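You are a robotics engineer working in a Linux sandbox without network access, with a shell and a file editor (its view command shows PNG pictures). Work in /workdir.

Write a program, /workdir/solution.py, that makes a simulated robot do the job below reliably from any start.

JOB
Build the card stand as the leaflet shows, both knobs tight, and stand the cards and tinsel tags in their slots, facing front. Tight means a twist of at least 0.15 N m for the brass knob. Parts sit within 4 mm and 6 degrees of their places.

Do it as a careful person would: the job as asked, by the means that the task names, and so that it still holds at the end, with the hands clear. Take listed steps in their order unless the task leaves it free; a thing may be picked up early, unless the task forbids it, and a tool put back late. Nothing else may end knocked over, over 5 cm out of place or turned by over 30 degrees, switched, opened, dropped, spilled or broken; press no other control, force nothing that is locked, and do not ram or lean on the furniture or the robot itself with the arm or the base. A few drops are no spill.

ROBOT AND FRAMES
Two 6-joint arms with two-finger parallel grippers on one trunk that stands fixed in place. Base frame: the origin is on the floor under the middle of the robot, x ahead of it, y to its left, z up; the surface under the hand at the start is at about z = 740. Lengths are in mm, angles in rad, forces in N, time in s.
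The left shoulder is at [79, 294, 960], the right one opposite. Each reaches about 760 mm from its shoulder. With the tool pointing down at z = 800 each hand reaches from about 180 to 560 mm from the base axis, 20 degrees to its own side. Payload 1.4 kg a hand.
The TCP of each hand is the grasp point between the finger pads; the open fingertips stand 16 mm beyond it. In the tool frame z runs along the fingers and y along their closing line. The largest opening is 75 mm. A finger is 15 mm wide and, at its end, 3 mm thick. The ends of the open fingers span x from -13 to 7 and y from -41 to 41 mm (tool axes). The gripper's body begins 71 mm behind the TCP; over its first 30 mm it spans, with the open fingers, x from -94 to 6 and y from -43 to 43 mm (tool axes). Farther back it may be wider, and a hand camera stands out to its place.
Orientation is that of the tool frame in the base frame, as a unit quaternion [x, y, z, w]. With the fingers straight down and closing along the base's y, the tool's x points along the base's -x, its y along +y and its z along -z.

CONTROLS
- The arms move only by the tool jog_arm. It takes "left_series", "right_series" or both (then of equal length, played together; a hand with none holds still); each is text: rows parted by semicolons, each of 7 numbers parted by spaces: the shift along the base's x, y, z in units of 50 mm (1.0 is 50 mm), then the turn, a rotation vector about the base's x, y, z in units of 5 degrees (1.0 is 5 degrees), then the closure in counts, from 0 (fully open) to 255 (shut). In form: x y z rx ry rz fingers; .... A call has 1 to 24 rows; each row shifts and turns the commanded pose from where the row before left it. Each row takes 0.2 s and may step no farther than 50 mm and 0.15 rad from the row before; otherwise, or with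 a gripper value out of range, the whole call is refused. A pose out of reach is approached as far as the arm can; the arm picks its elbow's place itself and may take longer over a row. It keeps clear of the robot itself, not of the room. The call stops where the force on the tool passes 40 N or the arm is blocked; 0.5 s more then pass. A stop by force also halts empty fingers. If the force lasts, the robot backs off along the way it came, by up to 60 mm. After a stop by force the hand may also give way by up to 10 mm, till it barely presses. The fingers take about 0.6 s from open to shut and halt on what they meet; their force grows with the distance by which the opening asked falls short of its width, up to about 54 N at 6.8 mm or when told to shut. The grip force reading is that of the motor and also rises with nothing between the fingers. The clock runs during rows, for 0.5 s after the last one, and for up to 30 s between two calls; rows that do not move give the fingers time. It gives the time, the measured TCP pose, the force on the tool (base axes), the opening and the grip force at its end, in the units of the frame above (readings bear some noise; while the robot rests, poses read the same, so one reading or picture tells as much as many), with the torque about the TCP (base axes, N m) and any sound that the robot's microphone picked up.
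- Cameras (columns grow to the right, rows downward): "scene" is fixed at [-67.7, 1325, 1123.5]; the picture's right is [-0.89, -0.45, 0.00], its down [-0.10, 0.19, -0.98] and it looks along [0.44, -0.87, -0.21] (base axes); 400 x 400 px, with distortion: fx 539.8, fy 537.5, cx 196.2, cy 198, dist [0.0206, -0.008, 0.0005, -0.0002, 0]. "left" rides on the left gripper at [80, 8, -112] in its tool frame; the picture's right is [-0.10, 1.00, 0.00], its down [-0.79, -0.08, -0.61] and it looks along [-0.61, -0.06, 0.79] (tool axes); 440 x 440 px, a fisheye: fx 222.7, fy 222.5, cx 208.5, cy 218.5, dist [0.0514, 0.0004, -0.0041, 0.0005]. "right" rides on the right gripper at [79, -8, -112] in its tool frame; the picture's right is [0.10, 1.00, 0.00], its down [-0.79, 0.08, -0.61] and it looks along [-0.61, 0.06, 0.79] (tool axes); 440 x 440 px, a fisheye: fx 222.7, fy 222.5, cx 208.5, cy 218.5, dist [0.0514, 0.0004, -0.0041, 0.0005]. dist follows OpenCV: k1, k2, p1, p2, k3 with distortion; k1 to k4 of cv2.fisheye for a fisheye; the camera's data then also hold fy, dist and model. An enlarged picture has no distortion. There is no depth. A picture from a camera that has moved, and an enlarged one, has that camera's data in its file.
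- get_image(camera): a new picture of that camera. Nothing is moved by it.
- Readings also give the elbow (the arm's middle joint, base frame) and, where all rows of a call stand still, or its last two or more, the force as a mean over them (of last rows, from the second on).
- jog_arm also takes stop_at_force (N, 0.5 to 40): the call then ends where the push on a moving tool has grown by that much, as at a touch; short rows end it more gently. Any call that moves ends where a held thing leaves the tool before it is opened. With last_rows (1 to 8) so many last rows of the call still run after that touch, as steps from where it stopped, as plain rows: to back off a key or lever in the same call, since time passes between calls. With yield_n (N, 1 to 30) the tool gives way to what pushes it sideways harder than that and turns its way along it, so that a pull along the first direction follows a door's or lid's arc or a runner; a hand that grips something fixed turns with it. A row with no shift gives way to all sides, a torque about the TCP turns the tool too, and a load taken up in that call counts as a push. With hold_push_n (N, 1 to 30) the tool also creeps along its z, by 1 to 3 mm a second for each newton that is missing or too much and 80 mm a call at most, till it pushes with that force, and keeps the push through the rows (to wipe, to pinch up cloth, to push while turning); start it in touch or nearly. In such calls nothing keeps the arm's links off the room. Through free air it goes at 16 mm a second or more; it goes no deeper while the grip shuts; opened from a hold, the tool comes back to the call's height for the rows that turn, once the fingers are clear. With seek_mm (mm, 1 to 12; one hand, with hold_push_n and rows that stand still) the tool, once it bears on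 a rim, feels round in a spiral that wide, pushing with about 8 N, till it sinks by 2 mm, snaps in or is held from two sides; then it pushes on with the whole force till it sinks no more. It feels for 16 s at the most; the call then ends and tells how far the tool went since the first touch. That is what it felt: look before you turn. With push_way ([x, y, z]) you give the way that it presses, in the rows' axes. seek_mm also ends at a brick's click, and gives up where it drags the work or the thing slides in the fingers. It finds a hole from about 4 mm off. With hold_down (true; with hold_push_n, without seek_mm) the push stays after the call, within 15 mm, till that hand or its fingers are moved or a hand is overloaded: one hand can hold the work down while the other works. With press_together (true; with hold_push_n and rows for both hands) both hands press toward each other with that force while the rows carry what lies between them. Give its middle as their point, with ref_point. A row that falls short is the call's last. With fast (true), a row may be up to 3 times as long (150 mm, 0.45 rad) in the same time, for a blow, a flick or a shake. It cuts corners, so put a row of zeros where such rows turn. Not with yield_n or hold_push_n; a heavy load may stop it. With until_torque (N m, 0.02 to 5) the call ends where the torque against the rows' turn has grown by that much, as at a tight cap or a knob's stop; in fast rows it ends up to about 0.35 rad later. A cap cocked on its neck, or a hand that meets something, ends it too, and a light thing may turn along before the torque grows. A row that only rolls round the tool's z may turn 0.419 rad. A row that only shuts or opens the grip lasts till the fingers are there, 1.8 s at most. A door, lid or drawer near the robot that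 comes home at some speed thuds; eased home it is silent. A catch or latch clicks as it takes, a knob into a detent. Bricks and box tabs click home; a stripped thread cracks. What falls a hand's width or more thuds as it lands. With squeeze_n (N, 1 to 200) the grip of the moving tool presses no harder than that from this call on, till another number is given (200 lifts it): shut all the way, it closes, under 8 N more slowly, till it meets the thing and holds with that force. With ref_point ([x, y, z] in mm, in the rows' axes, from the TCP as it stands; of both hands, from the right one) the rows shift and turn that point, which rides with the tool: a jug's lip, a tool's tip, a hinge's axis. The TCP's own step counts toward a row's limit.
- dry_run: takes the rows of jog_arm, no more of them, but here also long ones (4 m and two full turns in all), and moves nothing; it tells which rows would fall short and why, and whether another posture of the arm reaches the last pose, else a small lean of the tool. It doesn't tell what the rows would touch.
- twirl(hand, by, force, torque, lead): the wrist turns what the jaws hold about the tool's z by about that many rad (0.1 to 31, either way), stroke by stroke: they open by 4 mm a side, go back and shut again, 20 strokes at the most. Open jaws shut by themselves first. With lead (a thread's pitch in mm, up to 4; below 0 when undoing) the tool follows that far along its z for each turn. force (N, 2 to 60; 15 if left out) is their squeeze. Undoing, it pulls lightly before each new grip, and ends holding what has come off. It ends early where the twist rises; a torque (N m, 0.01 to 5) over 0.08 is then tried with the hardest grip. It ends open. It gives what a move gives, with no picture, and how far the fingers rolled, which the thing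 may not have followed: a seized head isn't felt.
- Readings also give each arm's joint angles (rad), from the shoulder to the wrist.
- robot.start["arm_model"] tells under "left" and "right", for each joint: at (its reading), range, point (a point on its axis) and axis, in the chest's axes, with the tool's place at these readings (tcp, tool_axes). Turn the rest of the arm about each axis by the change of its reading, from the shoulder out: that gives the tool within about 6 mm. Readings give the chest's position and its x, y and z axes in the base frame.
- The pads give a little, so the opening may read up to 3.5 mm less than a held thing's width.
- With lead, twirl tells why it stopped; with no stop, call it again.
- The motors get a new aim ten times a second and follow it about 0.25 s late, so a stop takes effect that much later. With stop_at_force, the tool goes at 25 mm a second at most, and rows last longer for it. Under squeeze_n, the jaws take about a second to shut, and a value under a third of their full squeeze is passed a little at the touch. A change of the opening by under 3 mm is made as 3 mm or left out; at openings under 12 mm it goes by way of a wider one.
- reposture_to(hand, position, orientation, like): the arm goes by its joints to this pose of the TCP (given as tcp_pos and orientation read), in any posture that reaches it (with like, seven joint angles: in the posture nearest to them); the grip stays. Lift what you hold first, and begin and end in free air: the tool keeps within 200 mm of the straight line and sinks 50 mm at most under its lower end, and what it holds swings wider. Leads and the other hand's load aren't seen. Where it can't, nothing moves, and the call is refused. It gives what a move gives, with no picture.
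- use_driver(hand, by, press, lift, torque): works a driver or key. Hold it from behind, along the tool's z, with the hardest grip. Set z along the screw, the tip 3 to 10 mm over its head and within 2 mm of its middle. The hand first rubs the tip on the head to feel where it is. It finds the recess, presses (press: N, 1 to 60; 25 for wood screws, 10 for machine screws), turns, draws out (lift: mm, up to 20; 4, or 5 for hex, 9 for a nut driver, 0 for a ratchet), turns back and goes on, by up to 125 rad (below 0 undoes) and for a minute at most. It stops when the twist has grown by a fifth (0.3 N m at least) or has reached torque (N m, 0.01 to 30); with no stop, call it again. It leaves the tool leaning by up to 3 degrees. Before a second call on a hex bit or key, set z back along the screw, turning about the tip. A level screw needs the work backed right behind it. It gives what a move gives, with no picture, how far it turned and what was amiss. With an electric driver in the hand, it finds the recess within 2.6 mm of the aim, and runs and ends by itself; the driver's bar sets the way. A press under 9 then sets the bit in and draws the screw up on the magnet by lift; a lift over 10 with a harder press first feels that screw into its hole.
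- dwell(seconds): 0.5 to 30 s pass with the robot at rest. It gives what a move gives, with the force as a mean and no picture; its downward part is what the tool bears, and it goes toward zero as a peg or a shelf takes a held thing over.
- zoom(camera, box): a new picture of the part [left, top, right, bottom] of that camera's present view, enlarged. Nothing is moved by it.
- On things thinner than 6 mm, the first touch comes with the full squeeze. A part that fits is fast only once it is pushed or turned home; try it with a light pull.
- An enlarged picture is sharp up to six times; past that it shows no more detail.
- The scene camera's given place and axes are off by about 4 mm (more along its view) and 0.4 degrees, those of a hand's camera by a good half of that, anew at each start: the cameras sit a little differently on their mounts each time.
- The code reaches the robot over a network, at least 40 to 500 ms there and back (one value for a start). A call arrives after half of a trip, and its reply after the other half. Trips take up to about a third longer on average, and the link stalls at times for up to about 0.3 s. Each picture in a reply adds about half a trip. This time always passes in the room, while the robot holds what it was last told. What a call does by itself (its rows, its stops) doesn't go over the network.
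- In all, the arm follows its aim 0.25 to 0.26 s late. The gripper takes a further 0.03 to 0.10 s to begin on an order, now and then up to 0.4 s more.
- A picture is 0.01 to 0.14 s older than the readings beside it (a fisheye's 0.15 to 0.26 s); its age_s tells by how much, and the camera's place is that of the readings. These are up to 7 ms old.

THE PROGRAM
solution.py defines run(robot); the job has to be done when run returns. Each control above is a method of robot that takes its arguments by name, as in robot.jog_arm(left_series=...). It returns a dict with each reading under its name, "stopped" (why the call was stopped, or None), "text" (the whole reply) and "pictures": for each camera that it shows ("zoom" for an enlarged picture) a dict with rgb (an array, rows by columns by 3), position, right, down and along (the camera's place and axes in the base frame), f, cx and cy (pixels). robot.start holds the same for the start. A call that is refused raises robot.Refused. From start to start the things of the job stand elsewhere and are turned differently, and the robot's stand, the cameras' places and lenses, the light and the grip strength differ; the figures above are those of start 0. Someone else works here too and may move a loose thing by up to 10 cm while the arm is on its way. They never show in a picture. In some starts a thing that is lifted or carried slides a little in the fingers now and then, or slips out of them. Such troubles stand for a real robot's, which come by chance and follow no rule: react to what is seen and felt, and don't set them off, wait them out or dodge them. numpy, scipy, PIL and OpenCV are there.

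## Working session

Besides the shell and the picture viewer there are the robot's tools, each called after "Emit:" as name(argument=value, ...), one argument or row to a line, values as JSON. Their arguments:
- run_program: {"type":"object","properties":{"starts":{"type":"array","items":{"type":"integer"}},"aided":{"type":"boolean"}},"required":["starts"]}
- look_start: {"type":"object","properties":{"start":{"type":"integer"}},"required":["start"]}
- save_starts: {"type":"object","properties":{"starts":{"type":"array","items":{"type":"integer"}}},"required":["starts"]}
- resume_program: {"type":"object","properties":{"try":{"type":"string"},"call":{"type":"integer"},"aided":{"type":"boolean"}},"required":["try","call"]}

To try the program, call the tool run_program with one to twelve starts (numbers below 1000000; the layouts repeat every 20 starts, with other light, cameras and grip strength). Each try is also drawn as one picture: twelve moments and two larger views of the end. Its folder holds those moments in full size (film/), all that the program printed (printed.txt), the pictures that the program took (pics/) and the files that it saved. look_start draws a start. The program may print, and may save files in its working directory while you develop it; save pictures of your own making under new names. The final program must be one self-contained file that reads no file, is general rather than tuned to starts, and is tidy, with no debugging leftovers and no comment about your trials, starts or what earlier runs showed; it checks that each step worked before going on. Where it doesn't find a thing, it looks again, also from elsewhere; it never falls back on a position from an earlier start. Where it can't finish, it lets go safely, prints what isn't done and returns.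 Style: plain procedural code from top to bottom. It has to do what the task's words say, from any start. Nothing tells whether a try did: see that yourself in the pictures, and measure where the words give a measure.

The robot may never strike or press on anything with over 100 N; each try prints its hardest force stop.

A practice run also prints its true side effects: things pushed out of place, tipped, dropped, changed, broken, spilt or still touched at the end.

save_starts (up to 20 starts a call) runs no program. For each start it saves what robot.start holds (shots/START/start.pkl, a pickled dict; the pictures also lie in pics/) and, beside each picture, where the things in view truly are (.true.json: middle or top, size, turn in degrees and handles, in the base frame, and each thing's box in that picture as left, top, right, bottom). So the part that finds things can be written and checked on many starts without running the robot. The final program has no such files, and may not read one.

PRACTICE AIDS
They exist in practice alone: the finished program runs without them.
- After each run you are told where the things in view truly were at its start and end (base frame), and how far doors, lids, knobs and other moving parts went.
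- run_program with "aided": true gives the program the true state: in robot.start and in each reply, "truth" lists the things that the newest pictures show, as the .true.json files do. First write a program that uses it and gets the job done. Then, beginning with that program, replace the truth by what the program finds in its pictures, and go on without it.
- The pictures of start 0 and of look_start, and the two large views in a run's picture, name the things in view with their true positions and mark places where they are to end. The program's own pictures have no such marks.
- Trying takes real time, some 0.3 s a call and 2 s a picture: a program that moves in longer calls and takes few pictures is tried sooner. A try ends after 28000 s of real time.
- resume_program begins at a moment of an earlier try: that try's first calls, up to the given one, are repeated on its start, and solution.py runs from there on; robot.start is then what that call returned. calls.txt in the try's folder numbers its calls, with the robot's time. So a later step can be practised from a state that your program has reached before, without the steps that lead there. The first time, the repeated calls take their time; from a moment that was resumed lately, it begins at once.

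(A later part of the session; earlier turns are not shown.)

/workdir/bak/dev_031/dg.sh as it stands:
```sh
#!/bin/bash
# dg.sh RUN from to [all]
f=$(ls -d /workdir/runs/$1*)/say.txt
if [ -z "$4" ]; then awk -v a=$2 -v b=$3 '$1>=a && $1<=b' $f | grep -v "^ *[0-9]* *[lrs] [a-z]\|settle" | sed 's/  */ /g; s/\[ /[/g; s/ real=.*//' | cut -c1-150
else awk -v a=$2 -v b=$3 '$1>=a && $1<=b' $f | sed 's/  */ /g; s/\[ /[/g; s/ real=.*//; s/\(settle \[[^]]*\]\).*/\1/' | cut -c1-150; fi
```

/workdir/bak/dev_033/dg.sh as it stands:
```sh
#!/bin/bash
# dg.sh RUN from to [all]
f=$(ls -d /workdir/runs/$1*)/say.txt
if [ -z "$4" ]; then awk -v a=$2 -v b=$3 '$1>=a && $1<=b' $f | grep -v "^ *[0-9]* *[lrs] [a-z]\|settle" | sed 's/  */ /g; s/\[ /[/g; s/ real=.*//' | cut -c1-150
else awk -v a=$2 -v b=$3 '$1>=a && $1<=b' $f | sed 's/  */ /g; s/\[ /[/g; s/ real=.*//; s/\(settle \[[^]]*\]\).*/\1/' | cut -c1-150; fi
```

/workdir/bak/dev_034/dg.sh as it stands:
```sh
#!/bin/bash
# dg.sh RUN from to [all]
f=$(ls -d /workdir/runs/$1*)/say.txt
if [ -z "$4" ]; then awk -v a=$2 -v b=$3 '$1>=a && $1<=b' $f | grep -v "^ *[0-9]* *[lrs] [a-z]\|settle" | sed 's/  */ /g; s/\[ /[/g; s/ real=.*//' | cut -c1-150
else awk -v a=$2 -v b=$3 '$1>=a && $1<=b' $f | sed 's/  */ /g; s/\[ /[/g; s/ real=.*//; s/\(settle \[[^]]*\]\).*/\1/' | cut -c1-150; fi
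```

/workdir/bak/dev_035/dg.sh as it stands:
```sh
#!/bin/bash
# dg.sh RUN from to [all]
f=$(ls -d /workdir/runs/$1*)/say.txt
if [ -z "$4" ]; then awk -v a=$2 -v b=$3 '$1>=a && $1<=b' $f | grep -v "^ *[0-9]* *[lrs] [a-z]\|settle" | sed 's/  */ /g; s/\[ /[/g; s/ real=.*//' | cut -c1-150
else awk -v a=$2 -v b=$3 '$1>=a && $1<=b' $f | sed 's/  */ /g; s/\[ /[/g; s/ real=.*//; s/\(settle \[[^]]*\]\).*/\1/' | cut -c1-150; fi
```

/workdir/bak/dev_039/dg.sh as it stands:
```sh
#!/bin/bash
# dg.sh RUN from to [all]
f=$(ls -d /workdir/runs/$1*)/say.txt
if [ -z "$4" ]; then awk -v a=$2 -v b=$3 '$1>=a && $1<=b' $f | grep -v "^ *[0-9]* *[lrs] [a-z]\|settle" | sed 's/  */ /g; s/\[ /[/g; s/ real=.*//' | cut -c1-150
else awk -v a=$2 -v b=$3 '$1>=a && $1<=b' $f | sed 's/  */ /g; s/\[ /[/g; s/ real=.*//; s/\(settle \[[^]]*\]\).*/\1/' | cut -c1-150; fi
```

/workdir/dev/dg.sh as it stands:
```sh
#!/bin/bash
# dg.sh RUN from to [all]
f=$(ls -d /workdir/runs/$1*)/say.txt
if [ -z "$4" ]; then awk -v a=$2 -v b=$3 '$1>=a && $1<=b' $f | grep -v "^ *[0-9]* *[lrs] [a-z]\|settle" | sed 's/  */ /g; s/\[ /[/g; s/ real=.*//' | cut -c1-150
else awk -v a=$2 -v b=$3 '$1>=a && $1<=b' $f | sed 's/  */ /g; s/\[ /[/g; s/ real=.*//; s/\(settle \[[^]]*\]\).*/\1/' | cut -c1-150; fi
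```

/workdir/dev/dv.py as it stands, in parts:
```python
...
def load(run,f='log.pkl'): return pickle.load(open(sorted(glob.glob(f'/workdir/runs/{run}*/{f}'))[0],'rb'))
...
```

View /workdir/runs/046_start115/film.png

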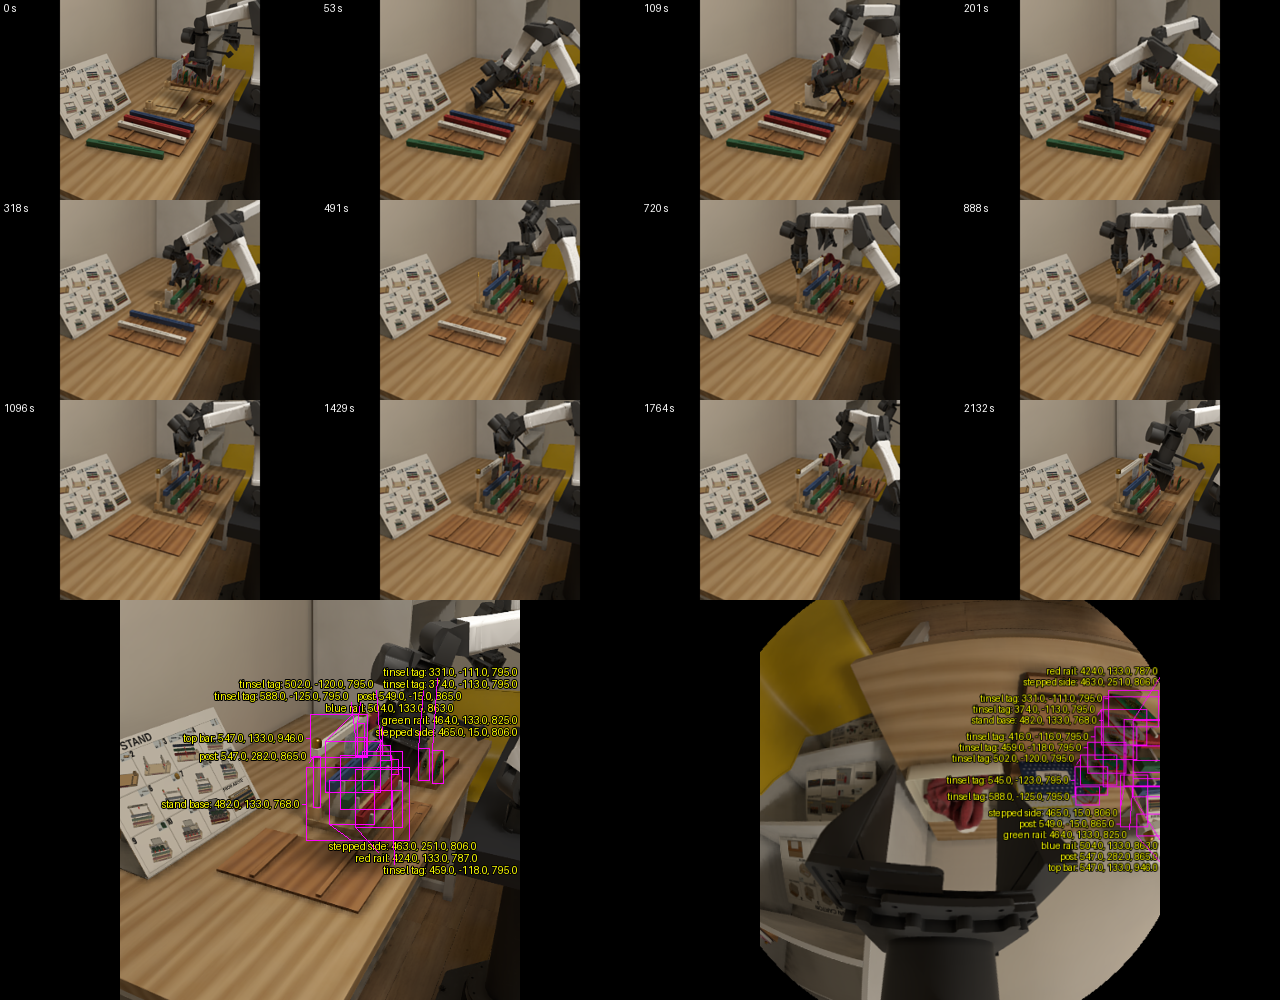

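```bash
cd /workdir/dev; python3 - <<'E'
import pickle
for r in ("113","115"):
    L=pickle.load(open(f"../runs/046_start{r}/log.pkl","rb"))
    x=L[-1]
    print(type(x), [ (k, v) for k,v in (x.items() if isinstance(x,dict) else x[-1].items() if isinstance(x[-1],dict) else []) if "tcp" in k])
E
./dg.sh 046_start115 787 830 all; ls ../runs/046_start115/look_0[78]*.pkl | sed 's/.*look_//; s/.pkl//' | tr '\n' ' '; cat raw.py
```

```text
<class 'tuple'> [('left_tcp_pos', [267.8, 434.6, 996.3]), ('right_tcp_pos', [273.7, -444.3, 1007.5])]
<class 'tuple'> [('left_tcp_pos', [268.3, 441.9, 1005.5]), ('right_tcp_pos', [273.7, -434.8, 1003.4])]
 787 r base m0.76 w82.5 c0.61 [1.2 -1.2 -2.8 | -0.3 -0.0 -0.2] 
 787 r rack m0.78 w161.9 c0.79 [2.2 0.1 -2.6 | -0.2 -0.6 -0.0] 
 787 == do_step winter card t=1609
 789 r rack m0.83 w124.2 c0.61 [0.6 3.2 -1.8 | -0.3 -1.4 -0.7] 
 789 r winter card m0.94 w10.4 c0.90 [-1.4 0.7 0.1 | 0.0 -0.5 0.3] 
 789 close_on right winter card pad [0. 0. 113.] z [0. 0.3 -1. ]
 790 settle [2.6 -1.5 -1.0 | 0.3 0.0 -0.2]
 791 settle [-1.2 -1.3 1.5 | 0.4 -0.1 0.2]
 793 STOPPED stopped in row 9 (right hand): the held thing left the tool; the commanded pose is now the measured one
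 793 TROUBLE winter card stopped in row 9 (right hand): the held thing left the tool; the commanded pose is now the measured one
 793 refind base
 795 r base m0.83 w244.2 c0.50 [-1.2 0.3 1.0 | -0.0 -0.3 0.4] 
 795 refind winter card
 798 r base m0.77 w69.2 c0.30 [2.6 -1.4 -2.3 | -0.3 -0.1 0.4] 
 800 r winter card m0.03 w 8.2 c0.28 [1.3 -0.5 1.3 | -0.2 0.3 0.3] BAD
 800 second look 0.034409175361204976 8.224917144419557
 803 l base m0.94 w107.5 c0.73 [0.2 -1.1 0.4 | 0.0 0.2 -0.4] 
 805 l base m0.90 w94.3 c0.64 [-1.2 -1.0 0.4 | -0.0 0.1 -0.3] 
 807 l winter card m0.05 w 7.8 c0.23 [-3.0 -1.8 0.2 | -0.1 -0.4 -0.1] BAD
 807 second look 0.05391031304449573 7.785577734296182
 810 r base m0.82 w91.0 c0.64 [0.1 1.5 -0.9 | -0.2 0.1 0.1] 
 812 r winter card m0.02 w 9.1 c0.13 [0.7 0.1 0.9 | 0.1 0.1 -0.1] BAD
 812 second look 0.02269390144176327 9.082207001484488
 814 r base m0.84 w93.1 c0.55 [-0.3 0.9 -0.6 | -0.3 0.1 0.1] 
 816 r winter card m0.02 w 7.5 c0.14 [-1.1 -1.1 -0.2 | -0.0 -0.1 -0.1] BAD
 816 second look 0.021186235720396598 7.4630474754983585
 819 l base m0.95 w68.9 c0.53 [1.9 -1.4 2.1 | 0.0 -0.0 -0.2] 
 821 l winter card m0.60 w 8.8 c0.21 [-3.8 -4.6 5.7 | 3.1 4.7 -1.3] 
 821 second look 0.6038481070460188 8.849585189380933
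 823 l base m0.94 w146.6 c0.71 [0.5 0.2 0.1 | -0.0 0.1 -0.2] 
 826 r base m0.74 w24.7 c0.59 [0.1 -0.7 -0.7 | -0.1 0.1 0.0] 
 828 r winter card m0.13 w 7.4 c0.21 [3.1 25.1 1.4 | 0.9 -0.7 -1.3] BAD
 828 second look 0.13435480566938895 7.436066009753278
 828 TROUBLE winter card cannot find the winter card
 828 refind base
 830 r base m0.83 w237.7 c0.65 [0.4 0.3 1.4 | -0.1 -0.6 -0.1] 
 830 refind winter card
0711 0712 0731 0733 0735 0736 0741 0742 0748 0749 0764 0772 0774 0776 0787 0789 0795 0798 0800 0803 0805 0807 0810 0812 0814 0816 0819 0821 0823 0826 0828 0830 0832 0834 0837 0839 0841 0844 0846 0848 0851 0853 0856 0858 0860 0862 0865 0867 0869 0872 0874 0876 0878 0881 0883 0885 0888 0890 0892 0895 0897 0899 """raw.py RUN COLS call ... ; raw pictures"""
exec(open('/workdir/dev/dv.py').read())
ims=[]; K=float(__import__("os").environ.get("K",1))
for a in sys.argv[3:]:
    run,_,c=a.rpartition('/'); run=run or sys.argv[1]
    c=min(looks(run),key=lambda k:abs(k-int(c)+.1)); camera,pic=relook(run,c)
    im=cv2.resize(pic['rgb'],(int(440*K),)*2,interpolation=cv2.INTER_AREA if K<1 else cv2.INTER_CUBIC)[::-1,::-1].copy()
    cv2.putText(im,run[-2:]+' '+str(c)+camera[0],(4,16),0,.55,(255,255,0),1); ims.append(im)
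sheet(ims,int(sys.argv[2]),rot=False)
```

```bash
cd /workdir/dev; K=0.9 python3 raw.py 046_start115 3 789 795 798 810 814 826
```

```text
(no output)
```

View /workdir/pics/a.png

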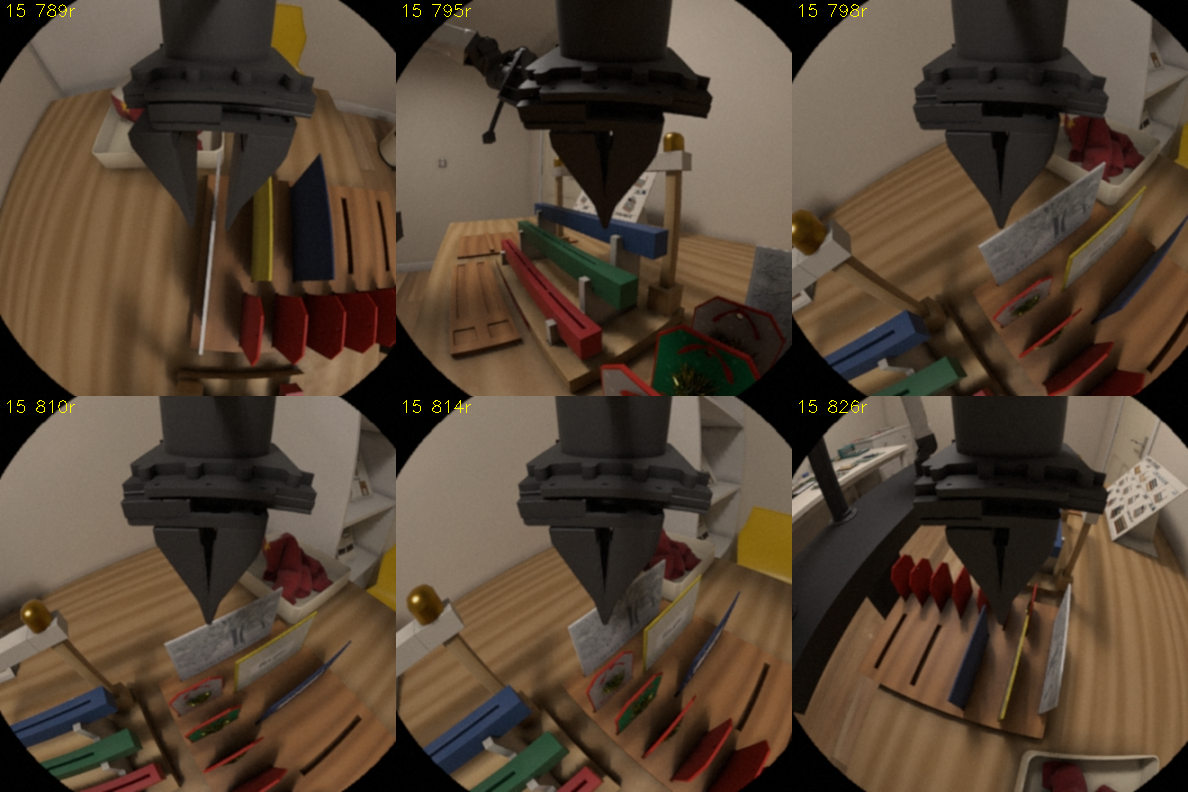

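```bash
cd /workdir/dev; for r in ../runs/0*; do grep -h "STOPPED" -B0 -A1 $r/say.txt | grep -A1 "left the tool" | grep TROUBLE | cut -c1-48 | sed "s|^|$(basename $r) |"; done | grep -v "start112"; cat p4_world.py | sed -n 1,106p; sed -n 128,190p p4_world.py
```

```text
038_start103 1218 TROUBLE rack the rack does not slide
038_start104   77 TROUBLE side 1 stopped in row 5 (right hand
038_start105   91 TROUBLE red rail stopped in row 6 (left han
038_start105  130 TROUBLE green rail stopped in row 5 (left h
038_start106  345 TROUBLE knob 0 stopped in row 6 (left hand)
038_start95  801 TROUBLE tag 0 stopped in row 8 (left hand):
038_start99  136 TROUBLE blue rail stopped in row 4 (left ha
046_start108 1174 TROUBLE rack the rack does not slide
046_start113  158 TROUBLE post 0 stopped in row 12 (right han
046_start114 1098 TROUBLE rack the rack does not slide
046_start115  793 TROUBLE winter card stopped in row 9 (right


# ---------------------------------------------------------------- what is known of the world
# One Kalman filter holds the errors of both arms and the pose of each thing and camera on its parent.

now = SimpleNamespace()
PAD = shift(0, 0, 8)        # the middle of the pads, in the tool
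ARM_SPREAD = np.concatenate([DEG * np.array([0.8, 0.6, 0.6, 2, 2, 2]),               # joint offsets
                             DEG * np.array([0.01, 0.06, 0.06, 0.3, 0.3, 0.3]),      # give for each N m
                             [5, 5, 5], [0.3 * DEG] * 3, [2, 2, 2],                  # shoulder, forearm
                             [0.6] * 3, [0.15 * DEG] * 3])                           # the rest; changes with posture


def add_state(cov):
    n = len(now.cov)
    now.cov = block_diag(now.cov, cov)
    return slice(n, len(now.cov))


def add_thing(name, kind, parent, pose, cov):
    now.things[name] = SimpleNamespace(kind=kind, parent=parent, pose=pose, at=add_state(cov), done=False)


def read_pose(hand):
    return frame(Rotation.from_quat(now.reply[hand + "_orientation"]).as_matrix(), now.reply[hand + "_tcp_pos"])


def read_joints(hand):
    return np.array(now.reply[hand + "_joint angles"])[[0, 1, 3, 4, 5, 6]]


def begin(robot):
    now.robot, now.reply, now.cov, now.things, now.arms = robot, robot.start, np.zeros((0, 0)), {}, {}
    now.rng, now.furniture = np.random.default_rng(0), [(TABLE, np.eye(4)), (TRUNK, np.eye(4))]
    now.meetings, now.whim, now.steps = {hand: [] for hand in HANDS}, 0.0, {}
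    now.lenses = {camera: prepare(picture) for camera, picture in robot.start["pictures"].items()}
    now.gains = {camera: np.ones(3) for camera in now.lenses}
    for hand in HANDS:
        now.arms[hand] = SimpleNamespace(error=np.zeros(len(ARM_SPREAD)), at=add_state(np.diag(ARM_SPREAD ** 2)),
                                         aim=read_pose(hand), sag=np.zeros(6), going=np.zeros(6), opening=75.0, held=None)
        mount = inv(read_pose(hand)) @ now.lenses[hand]["pose"]
        add_thing(hand + " camera", None, hand, mount, spread(1.5, 0.25))
    add_thing("scene camera", None, None, now.lenses["scene"]["pose"], spread(5, 0.5))


def arm_truth(hand, q):
    """Where the tool truly is at these readings, and its step for each of the arm's errors."""
    error = now.arms[hand].error
    T, points, axes = arm_chain(hand, q)
    middles = [points[0], (points[1] + points[2]) / 2, (points[2] + points[3]) / 2, (points[3] + points[4]) / 2,
               points[4], apply(T, (-44, 0, -115))]
    mass = np.array([0, 1.4, 1.0, 0.45, 0.4, 0.7])
    torque = np.array([np.cross(mass[j:] @ (middles[j:] - points[j]), (0, 0, -0.00981)) @ axes[j] for j in range(6)])
    q = q + error[:6] + error[6:12] * torque
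    T, J = arm_pose(hand, q), arm_jacobian(hand, q)
    forearm = turn_z(-SIDE[hand] * q[0] / DEG) @ turn_y((q[1] + q[2]) / DEG)
    slope = np.hstack([J, J * torque, adjoint(inv(T) @ shift(*points[0])), adjoint(inv(T) @ forearm)[:, :3], np.eye(6)])
    return T @ step_pose(slope[:, 12:] @ error[12:]), slope


def locate(name):
    """The pose of a thing or hand, and its step for each entry of the filter's state."""
    slope = np.zeros((6, len(now.cov)))
    if name is None:
        return np.eye(4), slope
    if name in HANDS:
        q = read_joints(name)
        T, slope[:, now.arms[name].at] = arm_truth(name, q)
        return T @ inv(arm_pose(name, q)) @ read_pose(name), slope
    thing = now.things[name]
    T, slope = locate(thing.parent)
    slope = adjoint(inv(thing.pose)) @ slope
    slope[:, thing.at] = np.eye(6)
    return T @ thing.pose, slope


def pose_of(name):
    return locate(name)[0]


def relation(name, other):
    """The pose of a thing as seen from another, with its slope and covariance."""
    (T, slope), (origin, origin_slope) = locate(name), locate(other)
    T = inv(origin) @ T
    slope = slope - adjoint(inv(T)) @ origin_slope
    return T, slope, slope @ now.cov @ slope.T


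def correct(slope, step, information):
    """Takes in a measured step; information is the inverse of its covariance and may be singular."""
    gain = now.cov @ slope.T @ np.linalg.solve(np.eye(6) + information @ slope @ now.cov @ slope.T, information)
    change = gain @ step
    now.cov -= gain @ slope @ now.cov
    now.cov = (now.cov + now.cov.T) / 2
    for arm in now.arms.values():
        arm.error += change[arm.at]
    for thing in now.things.values():
        thing.pose = thing.pose @ step_pose(change[thing.at])


def loosen(name, cov):
    """The thing may have moved by this much along and about its own axes."""
    at = now.things[name].at
    now.cov[at, at] += cov


def put(name, parent, pose, cov):
    """Forgets where the thing was."""
    thing = now.things[name]
    thing.parent, thing.pose = parent, pose
    now.cov[thing.at] = now.cov[:, thing.at] = 0
    now.cov[thing.at, thing.at] = cov


def arm_moved(hand, turned):
    """The part of the arm's error that no model explains drifts as the joints turn."""
    arm = now.arms[hand]
    keep, rest = np.exp(-turned / 0.5), slice(arm.at.stop - 6, arm.at.stop)
    arm.error[-6:] *= keep
    now.cov[rest] *= keep
    now.cov[:, rest] *= keep
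    now.cov[rest, rest] += np.diag(ARM_SPREAD[-6:] ** 2) * (1 - keep ** 2) + spread(0.25, 0.05) * (turned > 0)


def doubt_arms(part):
    """Gives back this part of the first doubt about the arms, in case that a wrong fit has misled the filter."""
    for arm in now.arms.values():
        now.cov[arm.at, arm.at] += part * np.diag(ARM_SPREAD ** 2)


def doubt_posture(hand, name, cov):
    """The arm may err so much in its present posture that a thing seems to have moved by this."""
    rest, turn = slice(now.arms[hand].at.stop - 6, now.arms[hand].at.stop), adjoint(relation(name, hand)[0])
    now.cov[rest, rest] += turn @ cov @ turn.T


def riders(name):
    """The thing and all that rides on it."""
    return [name] + [n for child, thing in now.things.items() if thing.parent == name and thing.kind for n in riders(child)]


def arm_links(hand, q, opening):
    """The arm's models and their poses at true joint angles."""
    T, points, _ = arm_chain(hand, q)
    mount, plane = shift(*now.arms[hand].error[12:15]), turn_z(-SIDE[hand] * q[0] / DEG)
    links = [(hand_model(round(opening)), mount @ T)]
    for model, j in ((WRIST, 3), (FOREARM_LINK, 2), (UPPER_LINK, 1)):
        links.append((model, mount @ shift(*points[j]) @ plane @ turn_y(q[1:j + 1].sum() / DEG)))
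    return links


def joints_for(hand, T):
    """True joint angles for a true pose of the tool, and the room that their readings leave to the limits."""
    error = now.arms[hand].error
    q, room = arm_joints(hand, shift(*-error[12:15]) @ T)
    return q, min(room + 0.02, np.min(q - error[:6] - JOINT_LOW), np.min(JOINT_HIGH - q + error[:6]))


def joints_now(hand):
    return joints_for(hand, pose_of(hand))[0]


def world_scene():
    """The names of all things, and the models and poses of these, the table, the trunk and the arms."""
    names = [name for name, thing in now.things.items() if thing.kind]
    scene = [(MODELS[now.things[name].kind], pose_of(name)) for name in names] + now.furniture[:2]
    for hand in HANDS:
        scene += arm_links(hand, joints_now(hand), now.reply[hand + "_width"])
    return names, scene
```

```bash
cd /workdir/dev; ./dg.sh 038_start95 775 850 | cut -c1-130 | head -50; tail -4 ../runs/038_start95/printed.txt
```

```text
 775 glide [0.9 -65.7 10.0 | 4.2 -0.3 -0.1] [10. 20.2] [2.3, 1.1, 0.8]
 776 glide [0.6 -75.3 7.7 | -0.5 -0.3 -0.3] [7.7 6.4] [-4.4, -1.5, -1.7]
 777 glide [1.0 -1.3 0.8 | -0.2 -0.1 -0.1] [1.1 0.5] [-1.4, -1.3, 1.3]
 779 seated? yellow card [0.4 -1.5 1.6 | -0.1 -0.1 0.1] [1.8 1.5]
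 783 seated? yellow card [0.4 -1.6 0.2 | 0.2 0.7 0.2] [0. 0.5]
 783 == do_step tag 0 t=1619
 786 close_on left tag 0 pad [0. 0. 87.] z [0. -0.3 -1. ]
 790 == insert left tag 0 t=1636
 794 TROUBLE tag 0 the tag 0 is not seen
 795 refind base
 801 STOPPED stopped in row 8 (left hand): the held thing left the tool; the commanded pose is now the measured one
 801 TROUBLE tag 0 stopped in row 8 (left hand): the held thing left the tool; the commanded pose is now the measured one
 801 refind base
 810 TROUBLE tag 0 cannot find the base
 810 refind base
 820 TROUBLE tag 0 cannot find the base
 820 refind base
 830 TROUBLE tag 0 cannot find the base
 830 refind base
 840 TROUBLE tag 0 cannot find the base
 840 refind base
 850 TROUBLE tag 0 cannot find the base
 850 refind base
rack: cannot find the base
rack: cannot find the base
rack: cannot find the base
Not done: tag 0, tag 3, tag 5, tag 1, tag 2, tag 4, tag 6, putting the rack back
```

```bash
cd /workdir/dev; cat p7_grips.py; cat harness.py
```

```text
# ---------------------------------------------------------------- choosing grips

HANDOVER_COST, EDGE_COST, PICK_SLACKS = 7.0, 25.0, (20, 14, 10)


def pad_places(kind):
    """Where the middle of the pads may lie on a part, (y, z), and what speaks against it."""
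    half, top = MODELS[kind]["high"][1:]
    if kind == "post":
        return [(y, z, 0.9 * y + abs(z - 110) / 40) for y in (0, 3, 5, 7, 9) for z in (80, 110, 150)]
    if kind == "knob":
        return [(0, 14.5, 0)]
    if kind == "side":
        return [(-8, 56, 0), (-40, 94, 1), (-46, 60, 1.5), (-46, 25, 2), (40, 18, 2), (0, 18, 2)]
    if kind in BEAMS:
        return [(y, top - 12, max(abs(y) / 25, abs(y) / 5 - 16)) for y in range(-150, 151, 30)]
    if "tag" in kind:
        places = [(0, 87, 0), (0, 91, 1.5), (13, 86, 0.3), (14, 90, 1.8), (27, 78, 1.2), (27, 14, 2)]
    else:
        places = [(y, top - down, y / 35 + cost) for y in (0, half / 2, half - 14) for down, cost in ((14, 0), (8, 1.5))]
        places += [(half - 14, top * part, 2) for part in (0.7, 0.45, 0.15)]
    return places + [(-y, z, cost) for y, z, cost in places if y]


def twins(kind):
    """The turns that leave a part as it is."""
    return [turn_z(a) for a in range(0, 360, 180 if kind in BEAMS else {"post": 90, "knob": 20}.get(kind, 360))]


def make_grip(kind, pose, width, cost=0.0, number=-1):
    """A grip: the tool's pose in the part, the width held, a cost, and how far back the fingers stand clear."""
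    back = 36.0
    while gap(blocks_of([(hand_model(0), pose @ shift(0, 0, -back))]), MODELS[kind]["blocks"]) < 16:
        back += 6
    return SimpleNamespace(pose=pose, width=width, cost=cost, number=number, back=shift(0, 0, -back))


@lru_cache(maxsize=None)
def grips_of(kind):
    """The grips by a part's faces; for a side that lies flat, also by the edges of its highest or lowest step."""
    model, grips = MODELS[kind], []
    for y, z, cost in pad_places(kind):
        faces = [(shift(0, y, z), 2 * model["high"][0])]
        if kind in BEAMS:
            faces.append((shift(0, y, model["high"][2] / 2) @ turn_y(90), model["high"][2]))
        for (middle, width), angle, flip in product(faces, range(-180, 180, 15), (90, -90)):
            pose = middle @ turn_x(angle) @ turn_z(flip) @ turn_y(180) @ inv(PAD)
            hand = blocks_of([(hand_model(round(width + 4)), pose)])
            if gap(hand[:4], model["blocks"]) > 12 and gap(hand[4:], model["blocks"]) > 1:
                grips.append(make_grip(kind, pose, width, cost, len(grips)))
    if kind == "side":
        for middle, face, angle, flip in product((shift(0, -40, 100), shift(0, 54, 20) @ turn_x(90)), (0, 180), range(-30, 31, 15), (0, 180)):
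            pose = middle @ turn_y(face) @ shift(2.5 - 7 * abs(np.sin(angle * DEG)), 0, 0) @ turn_y(90 + angle) @ turn_z(flip) @ shift(0, 0, -16)
            grips.append(make_grip(kind, pose, 40, EDGE_COST + abs(angle) / 10, len(grips)))
    return grips


def options(kind, pose, rise, grips, hands=HANDS, swings=(), askew=0, leeway=0):
    """The ways in which an arm can reach a part at a pose, lift it, back off from it and swing it about its axis;
    cheapest first. A hand that stands askew about that axis rolls the part as it shuts."""
    found = []
    for grip, twin, hand in product(grips, twins(kind), hands):
        tool = pose @ turn_z(askew) @ twin @ grip.pose
        if tool[2, 2] > 0.2:
            continue
        poses = [tool, tool @ grip.back, shift(0, 0, rise) @ tool] + [pose @ turn_z(a) @ twin @ grip.pose for a in swings]
        margin, least = 1.0, 0.06 - 0.015 * leeway
        for T in poses:
            margin = min(margin, joints_for(hand, T)[1]) if margin > least else margin
        if margin > least:
            cost = grip.cost + 14 * max(0, 0.25 - margin) + 35 * max(0, 0.13 - margin) + 1.5 * (1 + tool[2, 2]) + abs(askew) / 4
            cost += now.whim * now.rng.random()
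            found.append(SimpleNamespace(cost=cost, hand=hand, grip=grip, twin=twin, tool=tool, poses=poses, askew=askew,
                                         leeway=leeway, full=None))
    return sorted(found, key=lambda option: option.cost)


def full_cost(option, room, slacks):
    """An option's cost with its nearness to other things, with the jaws wider than the part by the best of some slacks."""
    if option.full is None:
        option.full = np.inf
        for slack in slacks:
            least, opening = 10.0, option.grip.width + slack
            for T in option.poses + [option.tool @ shift(0, 0, -20)]:
                if least > 1 - option.leeway:
                    least = min(least, clearance(option.hand, joints_for(option.hand, T)[0], opening, room))
            cost = option.cost + 0.06 * ((10 - least) ** 2 + (10 - slack / 2) ** 2)
            if least > 1 - option.leeway and cost < option.full:
                option.full, option.opening = cost, opening
            if least > 8:
                break
    return option.full


def cheapest(choices, room, slacks, count):
    found = []
    for option in choices:
        if len(found) >= count:
            break
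        if full_cost(option, room, slacks) < np.inf:
            found.append(option)
    return sorted(found, key=lambda option: option.full)


def present_grip(hand):
    """The grip in which a hand holds its part."""
    thing, width = now.things[now.arms[hand].held], now.arms[hand].width
    return make_grip(thing.kind, inv(thing.pose), width, EDGE_COST * (width > 30))


# ---------------------------------------------------------------- passing a part from hand to hand

def crowding(held, grip):
    """What speaks against taking a part in one grip from a hand that holds it in another."""
    holder = blocks_of([(hand_model(round(held.width + 16)), held.pose)])
    apart = min(gap(holder, blocks_of([(hand_model(round(grip.width + 20)), grip.pose @ back)])) for back in (np.eye(4), grip.back))
    return 0.25 * max(0, 20 - apart) if apart > (6 if held.number < 0 else 10) else np.inf


def meeting_place(hand, held, grip, kind):
    """Joint angles at which this hand can pass a part from one grip to the other hand's, or None."""
    taker, room, load = other(hand), fixtures(), (MODELS[kind], inv(held.pose))
    between = inv(held.pose) @ grip.pose
    starts = joints_now(hand), joints_now(taker)

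    def rate(T):
        (own, own_margin), (q, margin) = joints_for(hand, T), joints_for(taker, T @ between)
        margin = min(margin, own_margin)
        if margin > 0.12:
            margin = min(margin, joints_for(taker, T @ between @ grip.back)[1], joints_for(hand, T @ held.back)[1])
        way = np.linalg.norm((own - starts[0]) * LEVERS) + np.linalg.norm((q - starts[1]) * LEVERS)
        return way / 800 + 10 * max(0, 0.45 - margin) + np.linalg.norm(T[:3, 3] - (380, -40, 1020)) / 200, margin, T, own, q

    found = [rate(T) for T in now.meetings[hand]]
    for _ in range(300):
        toward, pitch = -SIDE[hand] * now.rng.uniform(-20, 110), now.rng.uniform(0, 110)
        found.append(rate(tool_pose(now.rng.uniform((280, -250, 900), (500, 150, 1150)), toward + now.rng.uniform(-120, 120), pitch, toward)))
    for size in (1.0, 0.5):
        found.sort(key=lambda f: f[0])
        if found[0][1] < -0.3 * size:
            return None
        found += [rate(f[2] @ step_pose(now.rng.normal(size=6) * np.repeat((50, 0.3), 3) * size)) for f in found[:25] * 6]
    searches = 0
    for _, _, T, own, q in sorted((f for f in found if f[1] > 0.12), key=lambda f: f[0])[:80]:
        mine, its = arm_links(hand, own, held.width), arm_links(taker, q, grip.width + 20)
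        behind, away = joints_for(taker, T @ between @ grip.back)[0], joints_for(hand, T @ held.back)[0]
        if (min(gap(blocks_of(mine[1:]), blocks_of(its)), gap(blocks_of(mine), blocks_of(its[1:]))) > 15
                and clearance(hand, own, held.width, room, None, load) > 25 and clearance(taker, q, 50, room) > 25
                and clearance(taker, behind, 50, room) > 20):
            part, searches = [(load[0], T @ load[1])], searches + 1
            if all(find_path(arm, park_joints(arm), (16,), start, blocks_of(links + part)) is not None
                   for arm, start, links in ((taker, behind, mine), (hand, away, its))):
                now.meetings[hand] = now.meetings[hand][-20:] + [T]
                return own
            if searches == 3:
                break
    return None


def plan_passing(kind, starts, places, best):
    """The cheapest way from one of these holds to one of these places by one or two handovers, if it costs less
    than best: (cost, the hold to start from, the other hand's grip, where they meet)."""
    def turned(grip):
        return [SimpleNamespace(**dict(vars(grip), pose=twin @ grip.pose)) for twin in twins(kind)]

    ways = [(start.full + place.full + HANDOVER_COST, start, place.grip, None)
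            for start, place in product(starts, places) if start.hand != place.hand]
    ways += [(start.full + place.full + 2 * HANDOVER_COST + middle.cost + now.rng.random(), start, middle, place.grip)
             for start, place in product(starts[:6], places[:8]) if start.hand == place.hand for middle in grips_of(kind)]
    tried = 0
    for cost, start, first, last in sorted(ways, key=lambda way: way[0]):
        if cost >= best[0] - 0.5 or tried > (60 if best[0] == np.inf else 12):
            break
        for grip, after in product(turned(first), turned(last) if last else [None]):
            total = cost + crowding(start.grip, grip)
            if after and total < best[0]:
                total += crowding(grip, after)
            if total < best[0] - 0.5:
                tried += 1
                meeting = meeting_place(start.hand, start.grip, grip, kind)
                if meeting is not None and (not after or meeting_place(other(start.hand), grip, after, kind) is not None):
                    best = total, start, grip, meeting
    return best


def direct_pick(picks, places, room):
    """The cheapest of these picks whose grip also serves for one of these places: (cost, pick)."""
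    best, by_grip = (np.inf, None), {}
    for place in places:
        by_grip.setdefault((place.hand, place.grip.number), []).append(place)
    pairs = [(pick, place) for pick in picks for place in by_grip.get((pick.hand, pick.grip.number), [])]
    for pick, place in sorted(pairs, key=lambda pair: pair[0].cost + pair[1].cost):
        if pick.cost + place.cost >= best[0]:
            break
        if full_cost(place, room, [12]) < np.inf:
            best = min(best, (full_cost(pick, room, PICK_SLACKS) + place.full, pick), key=lambda b: b[0])
    return best


def choose_pick(name, places):
    """The best way to pick a part up, with a view to placing it in one of these ways, or else to laying it down elsewhere."""
    kind, room = now.things[name].kind, fixtures([name])
    for leeway in (0, 3):
        for askews in [(0,), (-12, 12, -22, 22)][:1 + (kind == "post")]:
            picks = [pick for askew in askews for pick in options(kind, pose_of(name), 35, grips_of(kind), askew=askew, leeway=leeway)]
            picks.sort(key=lambda pick: pick.cost)
            best = direct_pick(picks, places, room)
            if picks and places and kind != "knob" and best[0] > picks[0].cost + places[0].cost + HANDOVER_COST:
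                best = plan_passing(kind, cheapest(picks, room, PICK_SLACKS, 120), cheapest(places, room, [12], 40), best)
            if best[0] < np.inf:
                return best[1]
        spare = [] if is_card(name) else cheapest(picks, room, PICK_SLACKS, 20)
        if spare:
            return spare[0]
    raise Trouble("no grip on the " + name)


def choose_spot(hand, places):
    """The tool's pose that lays the held part on a free spot, as flat as the grip allows, and if possible so that
    it can be picked up there for one of these places. A knob may also go on the post tray, which both hands reach."""
    kind, (model, held), spots, found = now.things[now.arms[hand].held].kind, load_of(hand), [], []
    rests, room = [rest @ twin for rest in ways_to_lie(kind) for twin in twins(kind)], fixtures()
    for k in range(20000):
        x, y, yaw, tilt = now.rng.uniform((max(240, now.table_front + 40), -500, -180, -90), (560, 500, 180, 90))
        pose = turn_z(yaw) @ turn_y(tilt * (k % 8 == 0)) @ rests[now.rng.integers(len(rests))]
        pose = shift(0, 0, 1 - blocks_of([(model, pose), (hand_model(40), pose @ inv(held))])[:, 6:, 2].min()) @ pose
        floor = (x, y, TABLE_Z) if kind != "knob" or k % 3 else apply(pose_of("post tray"), now.rng.uniform((-26, -146, 9), (26, 90, 9)))
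        cost = apply(pose, (model["low"] + model["high"]) / 2)[2] - 3 * pose[2, 2] + np.hypot(floor[0] - 320, floor[1]) / 100
        spots.append((cost, shift(*floor) @ pose))
    for cost, pose in sorted(spots, key=lambda spot: spot[0]):
        if found and (len(found) == 80 or cost > found[0][1] + 6):
            break
        (q, margin), (over, over_margin) = (joints_for(hand, shift(0, 0, z) @ pose @ inv(held)) for z in (0, 30))
        if min(margin, over_margin) > 0.1 and all(clearance(hand, at, 50, room, None, (model, held)) > least for at, least in ((q, 0), (over, 16))):
            picks = options(kind, pose, 35, grips_of(kind)) if places else []
            found.append((min(direct_pick(picks, places, room)[0], 50) + cost, cost, pose @ inv(held)))
    if not found:
        raise Trouble("no free spot for the " + kind)
    return min(found, key=lambda spot: spot[0])[2]


def choose_handover(hand, step, places):
    """How the hand can place the part that it holds, or else the other hand's grip on it and where they meet."""
    kind, room, held = now.things[step.name].kind, fixtures(), present_grip(hand)
    here = cheapest(places_for(step, [held], [hand], leeway=4), room, [12], 20)
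    best = (here[0].full - 4 if here else np.inf, None, None, None)
    if kind != "knob":
        best = plan_passing(kind, [SimpleNamespace(hand=hand, grip=held, full=0.0)], cheapest(places, room, [12], 40), best)
    return (here[0], None, None) if here and not best[1] else (None, *best[2:])


# ---------------------------------------------------------------- the places in the stand

SIDE_FOOT, POST_FOOT, SLOT_DEPTH = 8.0, 26.0, 13.5


def make_step(name, supports, depth):
    """A part, the poses of its seat on what carries it, and how deep it goes in. While the seat is felt for,
    the aim lies a little aside of it, and sinks if the part passes over it without a touch."""
    return SimpleNamespace(name=name, supports=supports, depth=depth, aside=np.eye(4), sink=0, push=np.zeros(3), hand=None)


def leaflet_steps():
    steps = [make_step("side %d" % k, [("base", shift(-18.3, y, SIDE_FOOT) @ turn_z(90))], 22 - SIDE_FOOT)
             for k, y in enumerate((118, -118))]
    for name, y, top in (("red rail", 40, 40), ("green rail", 0, 78), ("blue rail", -40, 116)):
        steps.append(make_step(name, [("side %d" % k, shift(0, y, top - 14) @ turn_z(-90)) for k in range(2)], 14))
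    steps += [make_step("post %d" % k, [("base", shift(65, y, POST_FOOT))], 56 - POST_FOOT) for k, y in enumerate((148, -148))]
    steps.append(make_step("bar", [("post %d" % k, shift(0, 0, 170)) for k in range(2)], 28))
    steps += [make_step("knob %d" % k, [("bar", shift(0, y, 20))], 8) for k, y in enumerate((148, -148))]
    steps.append(make_step("winter card", [("bar", shift(0, 0, 20 - SLOT_DEPTH))], SLOT_DEPTH))
    tags = {kind: [name for name, thing in now.things.items() if thing.kind == kind] for kind in ("green tag", "white tag")}
    rows = [("blue rail", ["navy card", "yellow card"], (75, -75), 2), ("green rail", tags["green tag"], (79, 0, -79), 1),
            ("red rail", tags["white tag"], (118.5, 39.5, -39.5, -118.5), 0)]
    for rail, names, places, lean in rows:
        # Leaning forward within the slot's play keeps the hand off the cards behind.
        steps += [make_step(name, [(rail, shift(0, y, 26 - SLOT_DEPTH) @ turn_y(-lean))], SLOT_DEPTH) for name, y in zip(names, places)]
    return steps


def seat_of(step):
    """Where a part belongs. A beam lies along the line between its two supports."""
    poses = [pose_of(name) @ T @ shift(0, 0, -step.sink) for name, T in step.supports]
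    if len(poses) == 1:
        return poses[0]
    along = unit((poses[0] - poses[1])[:3, 3] * (1, 1, 0))
    return frame(np.array([np.cross(along, (0, 0, 1)), along, (0, 0, 1)]).T, (poses[0] + poses[1])[:3, 3] / 2)


def carrier_of(step):
    return step.supports[0][0] if len(step.supports) == 1 else "base"


def places_for(step, grips, hands=HANDS, leeway=0):
    kind = now.things[step.name].kind
    if kind == "knob":
        return options(kind, seat_of(step) @ shift(0, 0, 5), step.depth + 18, grips, hands, (-35, -70), leeway=leeway)
    return options(kind, seat_of(step), step.depth + 23, grips, hands, leeway=leeway)


def relabel(name, turn):
    """Turns a part's axes by a turn that leaves the part as it is."""
    thing, slope = now.things[name], adjoint(inv(turn))
    thing.pose = thing.pose @ turn
    now.cov[thing.at] = slope @ now.cov[thing.at]
    now.cov[:, thing.at] = now.cov[:, thing.at] @ slope.T


def off_seat(step):
    return pose_step(inv(seat_of(step)) @ pose_of(step.name))


# ================================================================ development harness
import pickle, base64, zlib, time, traceback
np.set_printoptions(precision=1, suppress=True, linewidth=170)
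DEV = SimpleNamespace(calls=0, pics=0, shot=0, truth=None, log=[], t0=time.time())
TRUE_NAMES = {"stand base": "base", "stepped side": "side", "top bar": "bar", "tinsel tag": "tag"}


class Spy:
    def __init__(self, robot):
        self.robot, self.start, self.Refused = robot, robot.start, robot.Refused

    def __getattr__(self, name):
        def call(**kw):
            r = getattr(self.robot, name)(**kw)
            DEV.calls += 1
            DEV.pics += name in ("zoom", "get_image")
            if r.get("truth") and name in ("zoom", "get_image"):
                DEV.truth = r["truth"]
            if r.get("stopped"):
                say("STOPPED", r["stopped"])
            DEV.log.append((DEV.calls, name, kw, {k: v for k, v in r.items() if k != "pictures"}))
            return r
        return call


def say(*a):
    print("%4d" % DEV.calls, *a, file=open("say.txt", "a"))


def pretty(step):
    return "[%5.1f %5.1f %5.1f |%5.1f %5.1f %5.1f]" % tuple(step / [1, 1, 1, DEG, DEG, DEG])


def freeze():
    d = {k: v for k, v in vars(now).items() if k not in ("robot", "lenses")}
    d["reply"] = {k: v for k, v in now.reply.items() if k not in ("pictures", "truth")}
    d["lenses"] = {c: dict({k: v for k, v in l.items() if k not in ("rgb", "image")}, image=np.zeros((l["image"].shape[0], 1))) for c, l in now.lenses.items()}
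    return pickle.dumps(d)


def checkpoint(label):
    open("state_%04d.pkl" % DEV.calls, "wb").write(freeze())
    say("==", label, "t=%.0f real=%.0f pics=%d" % (now.reply["time_s"], time.time() - DEV.t0, DEV.pics), "cpu=%.0f" % time.process_time())


_measure, _take_picture = measure, take_picture


def take_picture(camera, *a, **k):
    pic = _take_picture(camera, *a, **k)
    pic["call"] = DEV.calls
    open("look_%04d.pkl" % DEV.calls, "wb").write(zlib.compress(pickle.dumps((camera, {k: v for k, v in pic.items() if k != "image"}, freeze(), DEV.truth)), 1))
    return pic


def measure(camera, pic, name, *a, **k):
    fit = _measure(camera, pic, name, *a, **k)
    if VERBOSE or not fit.good:
        say("   %s %-11s m%.2f w%4.1f c%.2f %s %s" % (camera[0], name, fit.matched, fit.weight, fit.colour, pretty(fit.step), "" if fit.good else "BAD"))
    return fit


def traced(name, show=lambda *a: ""):
    inner = globals()[name]

    def outer(*a, **k):
        if name in CHECKPOINTS:
            checkpoint(name + " " + str(show(*a)))
        else:
            say(" ", name, show(*a))
        return inner(*a, **k)
    globals()[name] = outer


CHECKPOINTS = ("do_step", "insert", "tighten")
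traced("tighten", lambda s: s.name)
traced("do_step", lambda s, *a: s.name)
traced("insert", lambda h, s, *a: h + " " + s.name)
traced("refind", lambda n: n)
traced("slide", lambda n, g, w, s, goals, *a: "%s %s" % (n, [T[:2, 3] for T in goals]))
traced("hand_over", lambda h, *a: h)
traced("close_on", lambda h, n, g, *a: "%s %s pad %s z %s" % (h, n, (g.pose @ PAD)[:3, 3], g.pose[:3, 2].round(2)))
traced("set_down", lambda h, *a: h)
_run, _pick_up = run, pick_up


def pick_up(name, places):
    if name == STOP:
        raise KeyboardInterrupt
    hand = _pick_up(name, places)
    if name in DEV.drops:
        DEV.drops.remove(name)
        way = DEV.rng.uniform((-10, -40, 30), (35, 40, 90))
        path = find_path(hand, joints_for(hand, shift(*way) @ pose_of(hand))[0])
        if path is not None:
            follow(hand, path[1:])
        set_opening(hand, now.arms[hand].width + 8)
        set_opening(hand, 0)
        say("DROPPED", name, way)
        raise Trouble("dropped for practice")
    return hand


def run(robot):
    spy = Spy(robot)
    DEV.rng = np.random.default_rng(int(abs(sum(robot.start["left_tcp_pos"] + robot.start["right_tcp_pos"])) * 10))
    DEV.drops = [str(DEV.rng.choice(group)) for group in DROPS]
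    try:
        if STATE:
            vars(now).update(pickle.loads(zlib.decompress(base64.b64decode(STATE))))
            now.robot, DEV.calls = spy, FIRST_CALL
            experiment()
        elif FRESH:
            begin(spy)
            experiment()
        else:
            _run(spy)
    except KeyboardInterrupt:
        print("STOP reached")
    except Exception:
        say(traceback.format_exc())
        print(traceback.format_exc()[-120:])
    checkpoint("end")
    pickle.dump(DEV.log, open("log.pkl", "wb"))
```

```bash
cd /workdir/dev; grep -n "== tighten\|== do_step knob\|TROUBLE" ../runs/046_start112/say.txt | sed 's/  */ /g; s/ real=.*//' | cut -c1-70 | head -20;  ./dg.sh 046_start112 668 716 all | cut -c1-130
```

```text
386: 290 == do_step knob 0 t=659
416: 319 == tighten knob 0 t=731
510: 455 == do_step knob 1 t=1060
597: 535 == tighten knob 1 t=1220
707: 692 TROUBLE knob 1 stopped in row 5 (right hand): the held thing 
713: 696 == do_step knob 1 t=1602
714: 696 == tighten knob 1 t=1602
730: 714 TROUBLE knob 1 stopped in row 5 (right hand): the held thing 
736: 718 == do_step knob 1 t=1642
737: 718 == tighten knob 1 t=1642
753: 736 TROUBLE knob 1 stopped in row 5 (right hand): the held thing 
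759: 740 == do_step knob 1 t=1684
760: 740 == tighten knob 1 t=1684
775: 757 TROUBLE knob 1 stopped in row 5 (right hand): the held thing 
781: 761 == do_step knob 1 t=1724
782: 761 == tighten knob 1 t=1724
799: 779 TROUBLE knob 1 stopped in row 5 (right hand): the held thing 
805: 783 == do_step knob 1 t=1768
806: 783 == tighten knob 1 t=1768
822: 801 TROUBLE knob 1 stopped in row 1 (right hand): the held thing 
 668 settle [0.1 -0.4 1.6 | -0.0 -0.0 -0.1]
 670 circle -80 [3.2 -4.1 0.6] ang -79.7 j6 0.09 0.17 24.5 
 672 circle 20 [4.1 -0.8 3.9] ang 19.3 j6 -0.05 -0.06 42.3 
 673 gap l [-1.7 2.2 1.9] -0.1 ['m0.92 w12', 'm0.70 w49'] [1.6]
 674 gap r [3.3 -3. 3.9] -0.5 ['m0.28 w22', 'm0.57 w32'] [1.6]
 675 settle [1.0 -0.4 -2.9 | -0.1 -0.0 0.2]
 676 settle [0.5 -0.0 -1.7 | 0.1 -0.1 0.1]
 678 circle -5 [-0.7 6.5 0.6] ang -3.2 j6 0.09 0.18 24.5 
 679 circle -30 [-4.7 6.5 0.3] ang -28.1 j6 0.07 0.13 24.3 
 680 circle -55 [-4.2 3.6 -0.4] ang -53.6 j6 0.07 0.15 24.5 
 681 circle -80 [1.5 -3.7 -0.3] ang -79.7 j6 0.09 0.15 24.5 
 683 circle 20 [3.1 -3.7 5.6] ang 19.2 j6 -0.04 -0.05 42.3 
 684 settle [-0.5 0.0 0.1 | 0.0 -0.0 -0.0]
 686 circle -5 [-1.4 5.4 5.6] ang -3.5 j6 0.07 0.14 24.3 
 687 circle -30 [-0.2 6.8 5.4] ang -28.8 j6 0.01 0.11 23.1 
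 688 STOPPED stopped in row 5 (right hand): the held thing left the tool; the commanded pose is now the measured one
 691 circle 0 [2.3 0.3 4.7] ang -0.7 j6 -0.06 -0.02 43.7 
 692 TROUBLE knob 1 stopped in row 5 (right hand): the held thing left the tool; the commanded pose is now the measured one
 692 refind base
 694 r base m0.85 w209.4 c0.58 [-0.5 1.4 0.3 | -0.2 -0.3 -0.0] 
 694 refind knob 1
 696 r base m0.69 w42.8 c0.50 [-9.5 3.7 -1.1 | 0.1 0.2 0.8] 
 696 r knob 1 m0.99 w16.9 c0.66 [-1.9 -0.8 -1.0 | 0.8 0.5 -0.2] 
 696 == do_step knob 1 t=1602
 696 == tighten knob 1 t=1602
 696 range 20 -80 [0.3 0.4 -0.9]
 698 l bar m0.71 w43.5 c0.90 [6.1 -1.0 -0.0 | 0.1 0.6 -0.4] 
 698 l knob 1 m1.00 w13.4 c0.79 [-0.9 0.8 -0.2 | -0.1 -0.6 -0.7] 
 699 r bar m0.91 w45.5 c0.84 [1.1 -0.8 0.6 | 0.1 -0.4 0.5] 
 699 r knob 1 m0.89 w18.1 c0.68 [-0.4 -0.6 -0.0 | 0.4 -0.0 0.3] 
 700 settle [0.7 -2.1 0.5 | -0.1 0.3 0.0]
 701 settle [-0.4 -1.5 -1.8 | 0.3 -0.2 -0.0]
 703 circle 20 [2.8 -2.2 4.9] ang 19.5 j6 -0.04 -0.06 43.7 
 704 gap l [-1.9 2.5 1.6] -0.1 ['m0.89 w13', 'm0.69 w43'] [1.2]
 705 gap r [2.7 -0.5 3.8] -0.5 ['m0.26 w20', 'm0.49 w35'] [1.2]
 706 settle [0.3 1.2 -0.4 | -0.3 0.1 0.3]
 708 circle -5 [1.2 5.3 2.3] ang -3.8 j6 0.06 0.11 24.1 
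 709 circle -30 [2.1 7.6 2.3] ang -28.9 j6 0.01 0.05 22.6 
 710 STOPPED stopped in row 5 (right hand): the held thing left the tool; the commanded pose is now the measured one
 713 circle 0 [-0.6 -0.7 2.5] ang -0.6 j6 -0.06 -0.08 43.5 
 714 TROUBLE knob 1 stopped in row 5 (right hand): the held thing left the tool; the commanded pose is now the measured one
 714 refind base
 716 r base m0.80 w229.9 c0.43 [7.3 -2.1 1.3 | 0.0 -0.8 0.2] 
 716 refind knob 1
```

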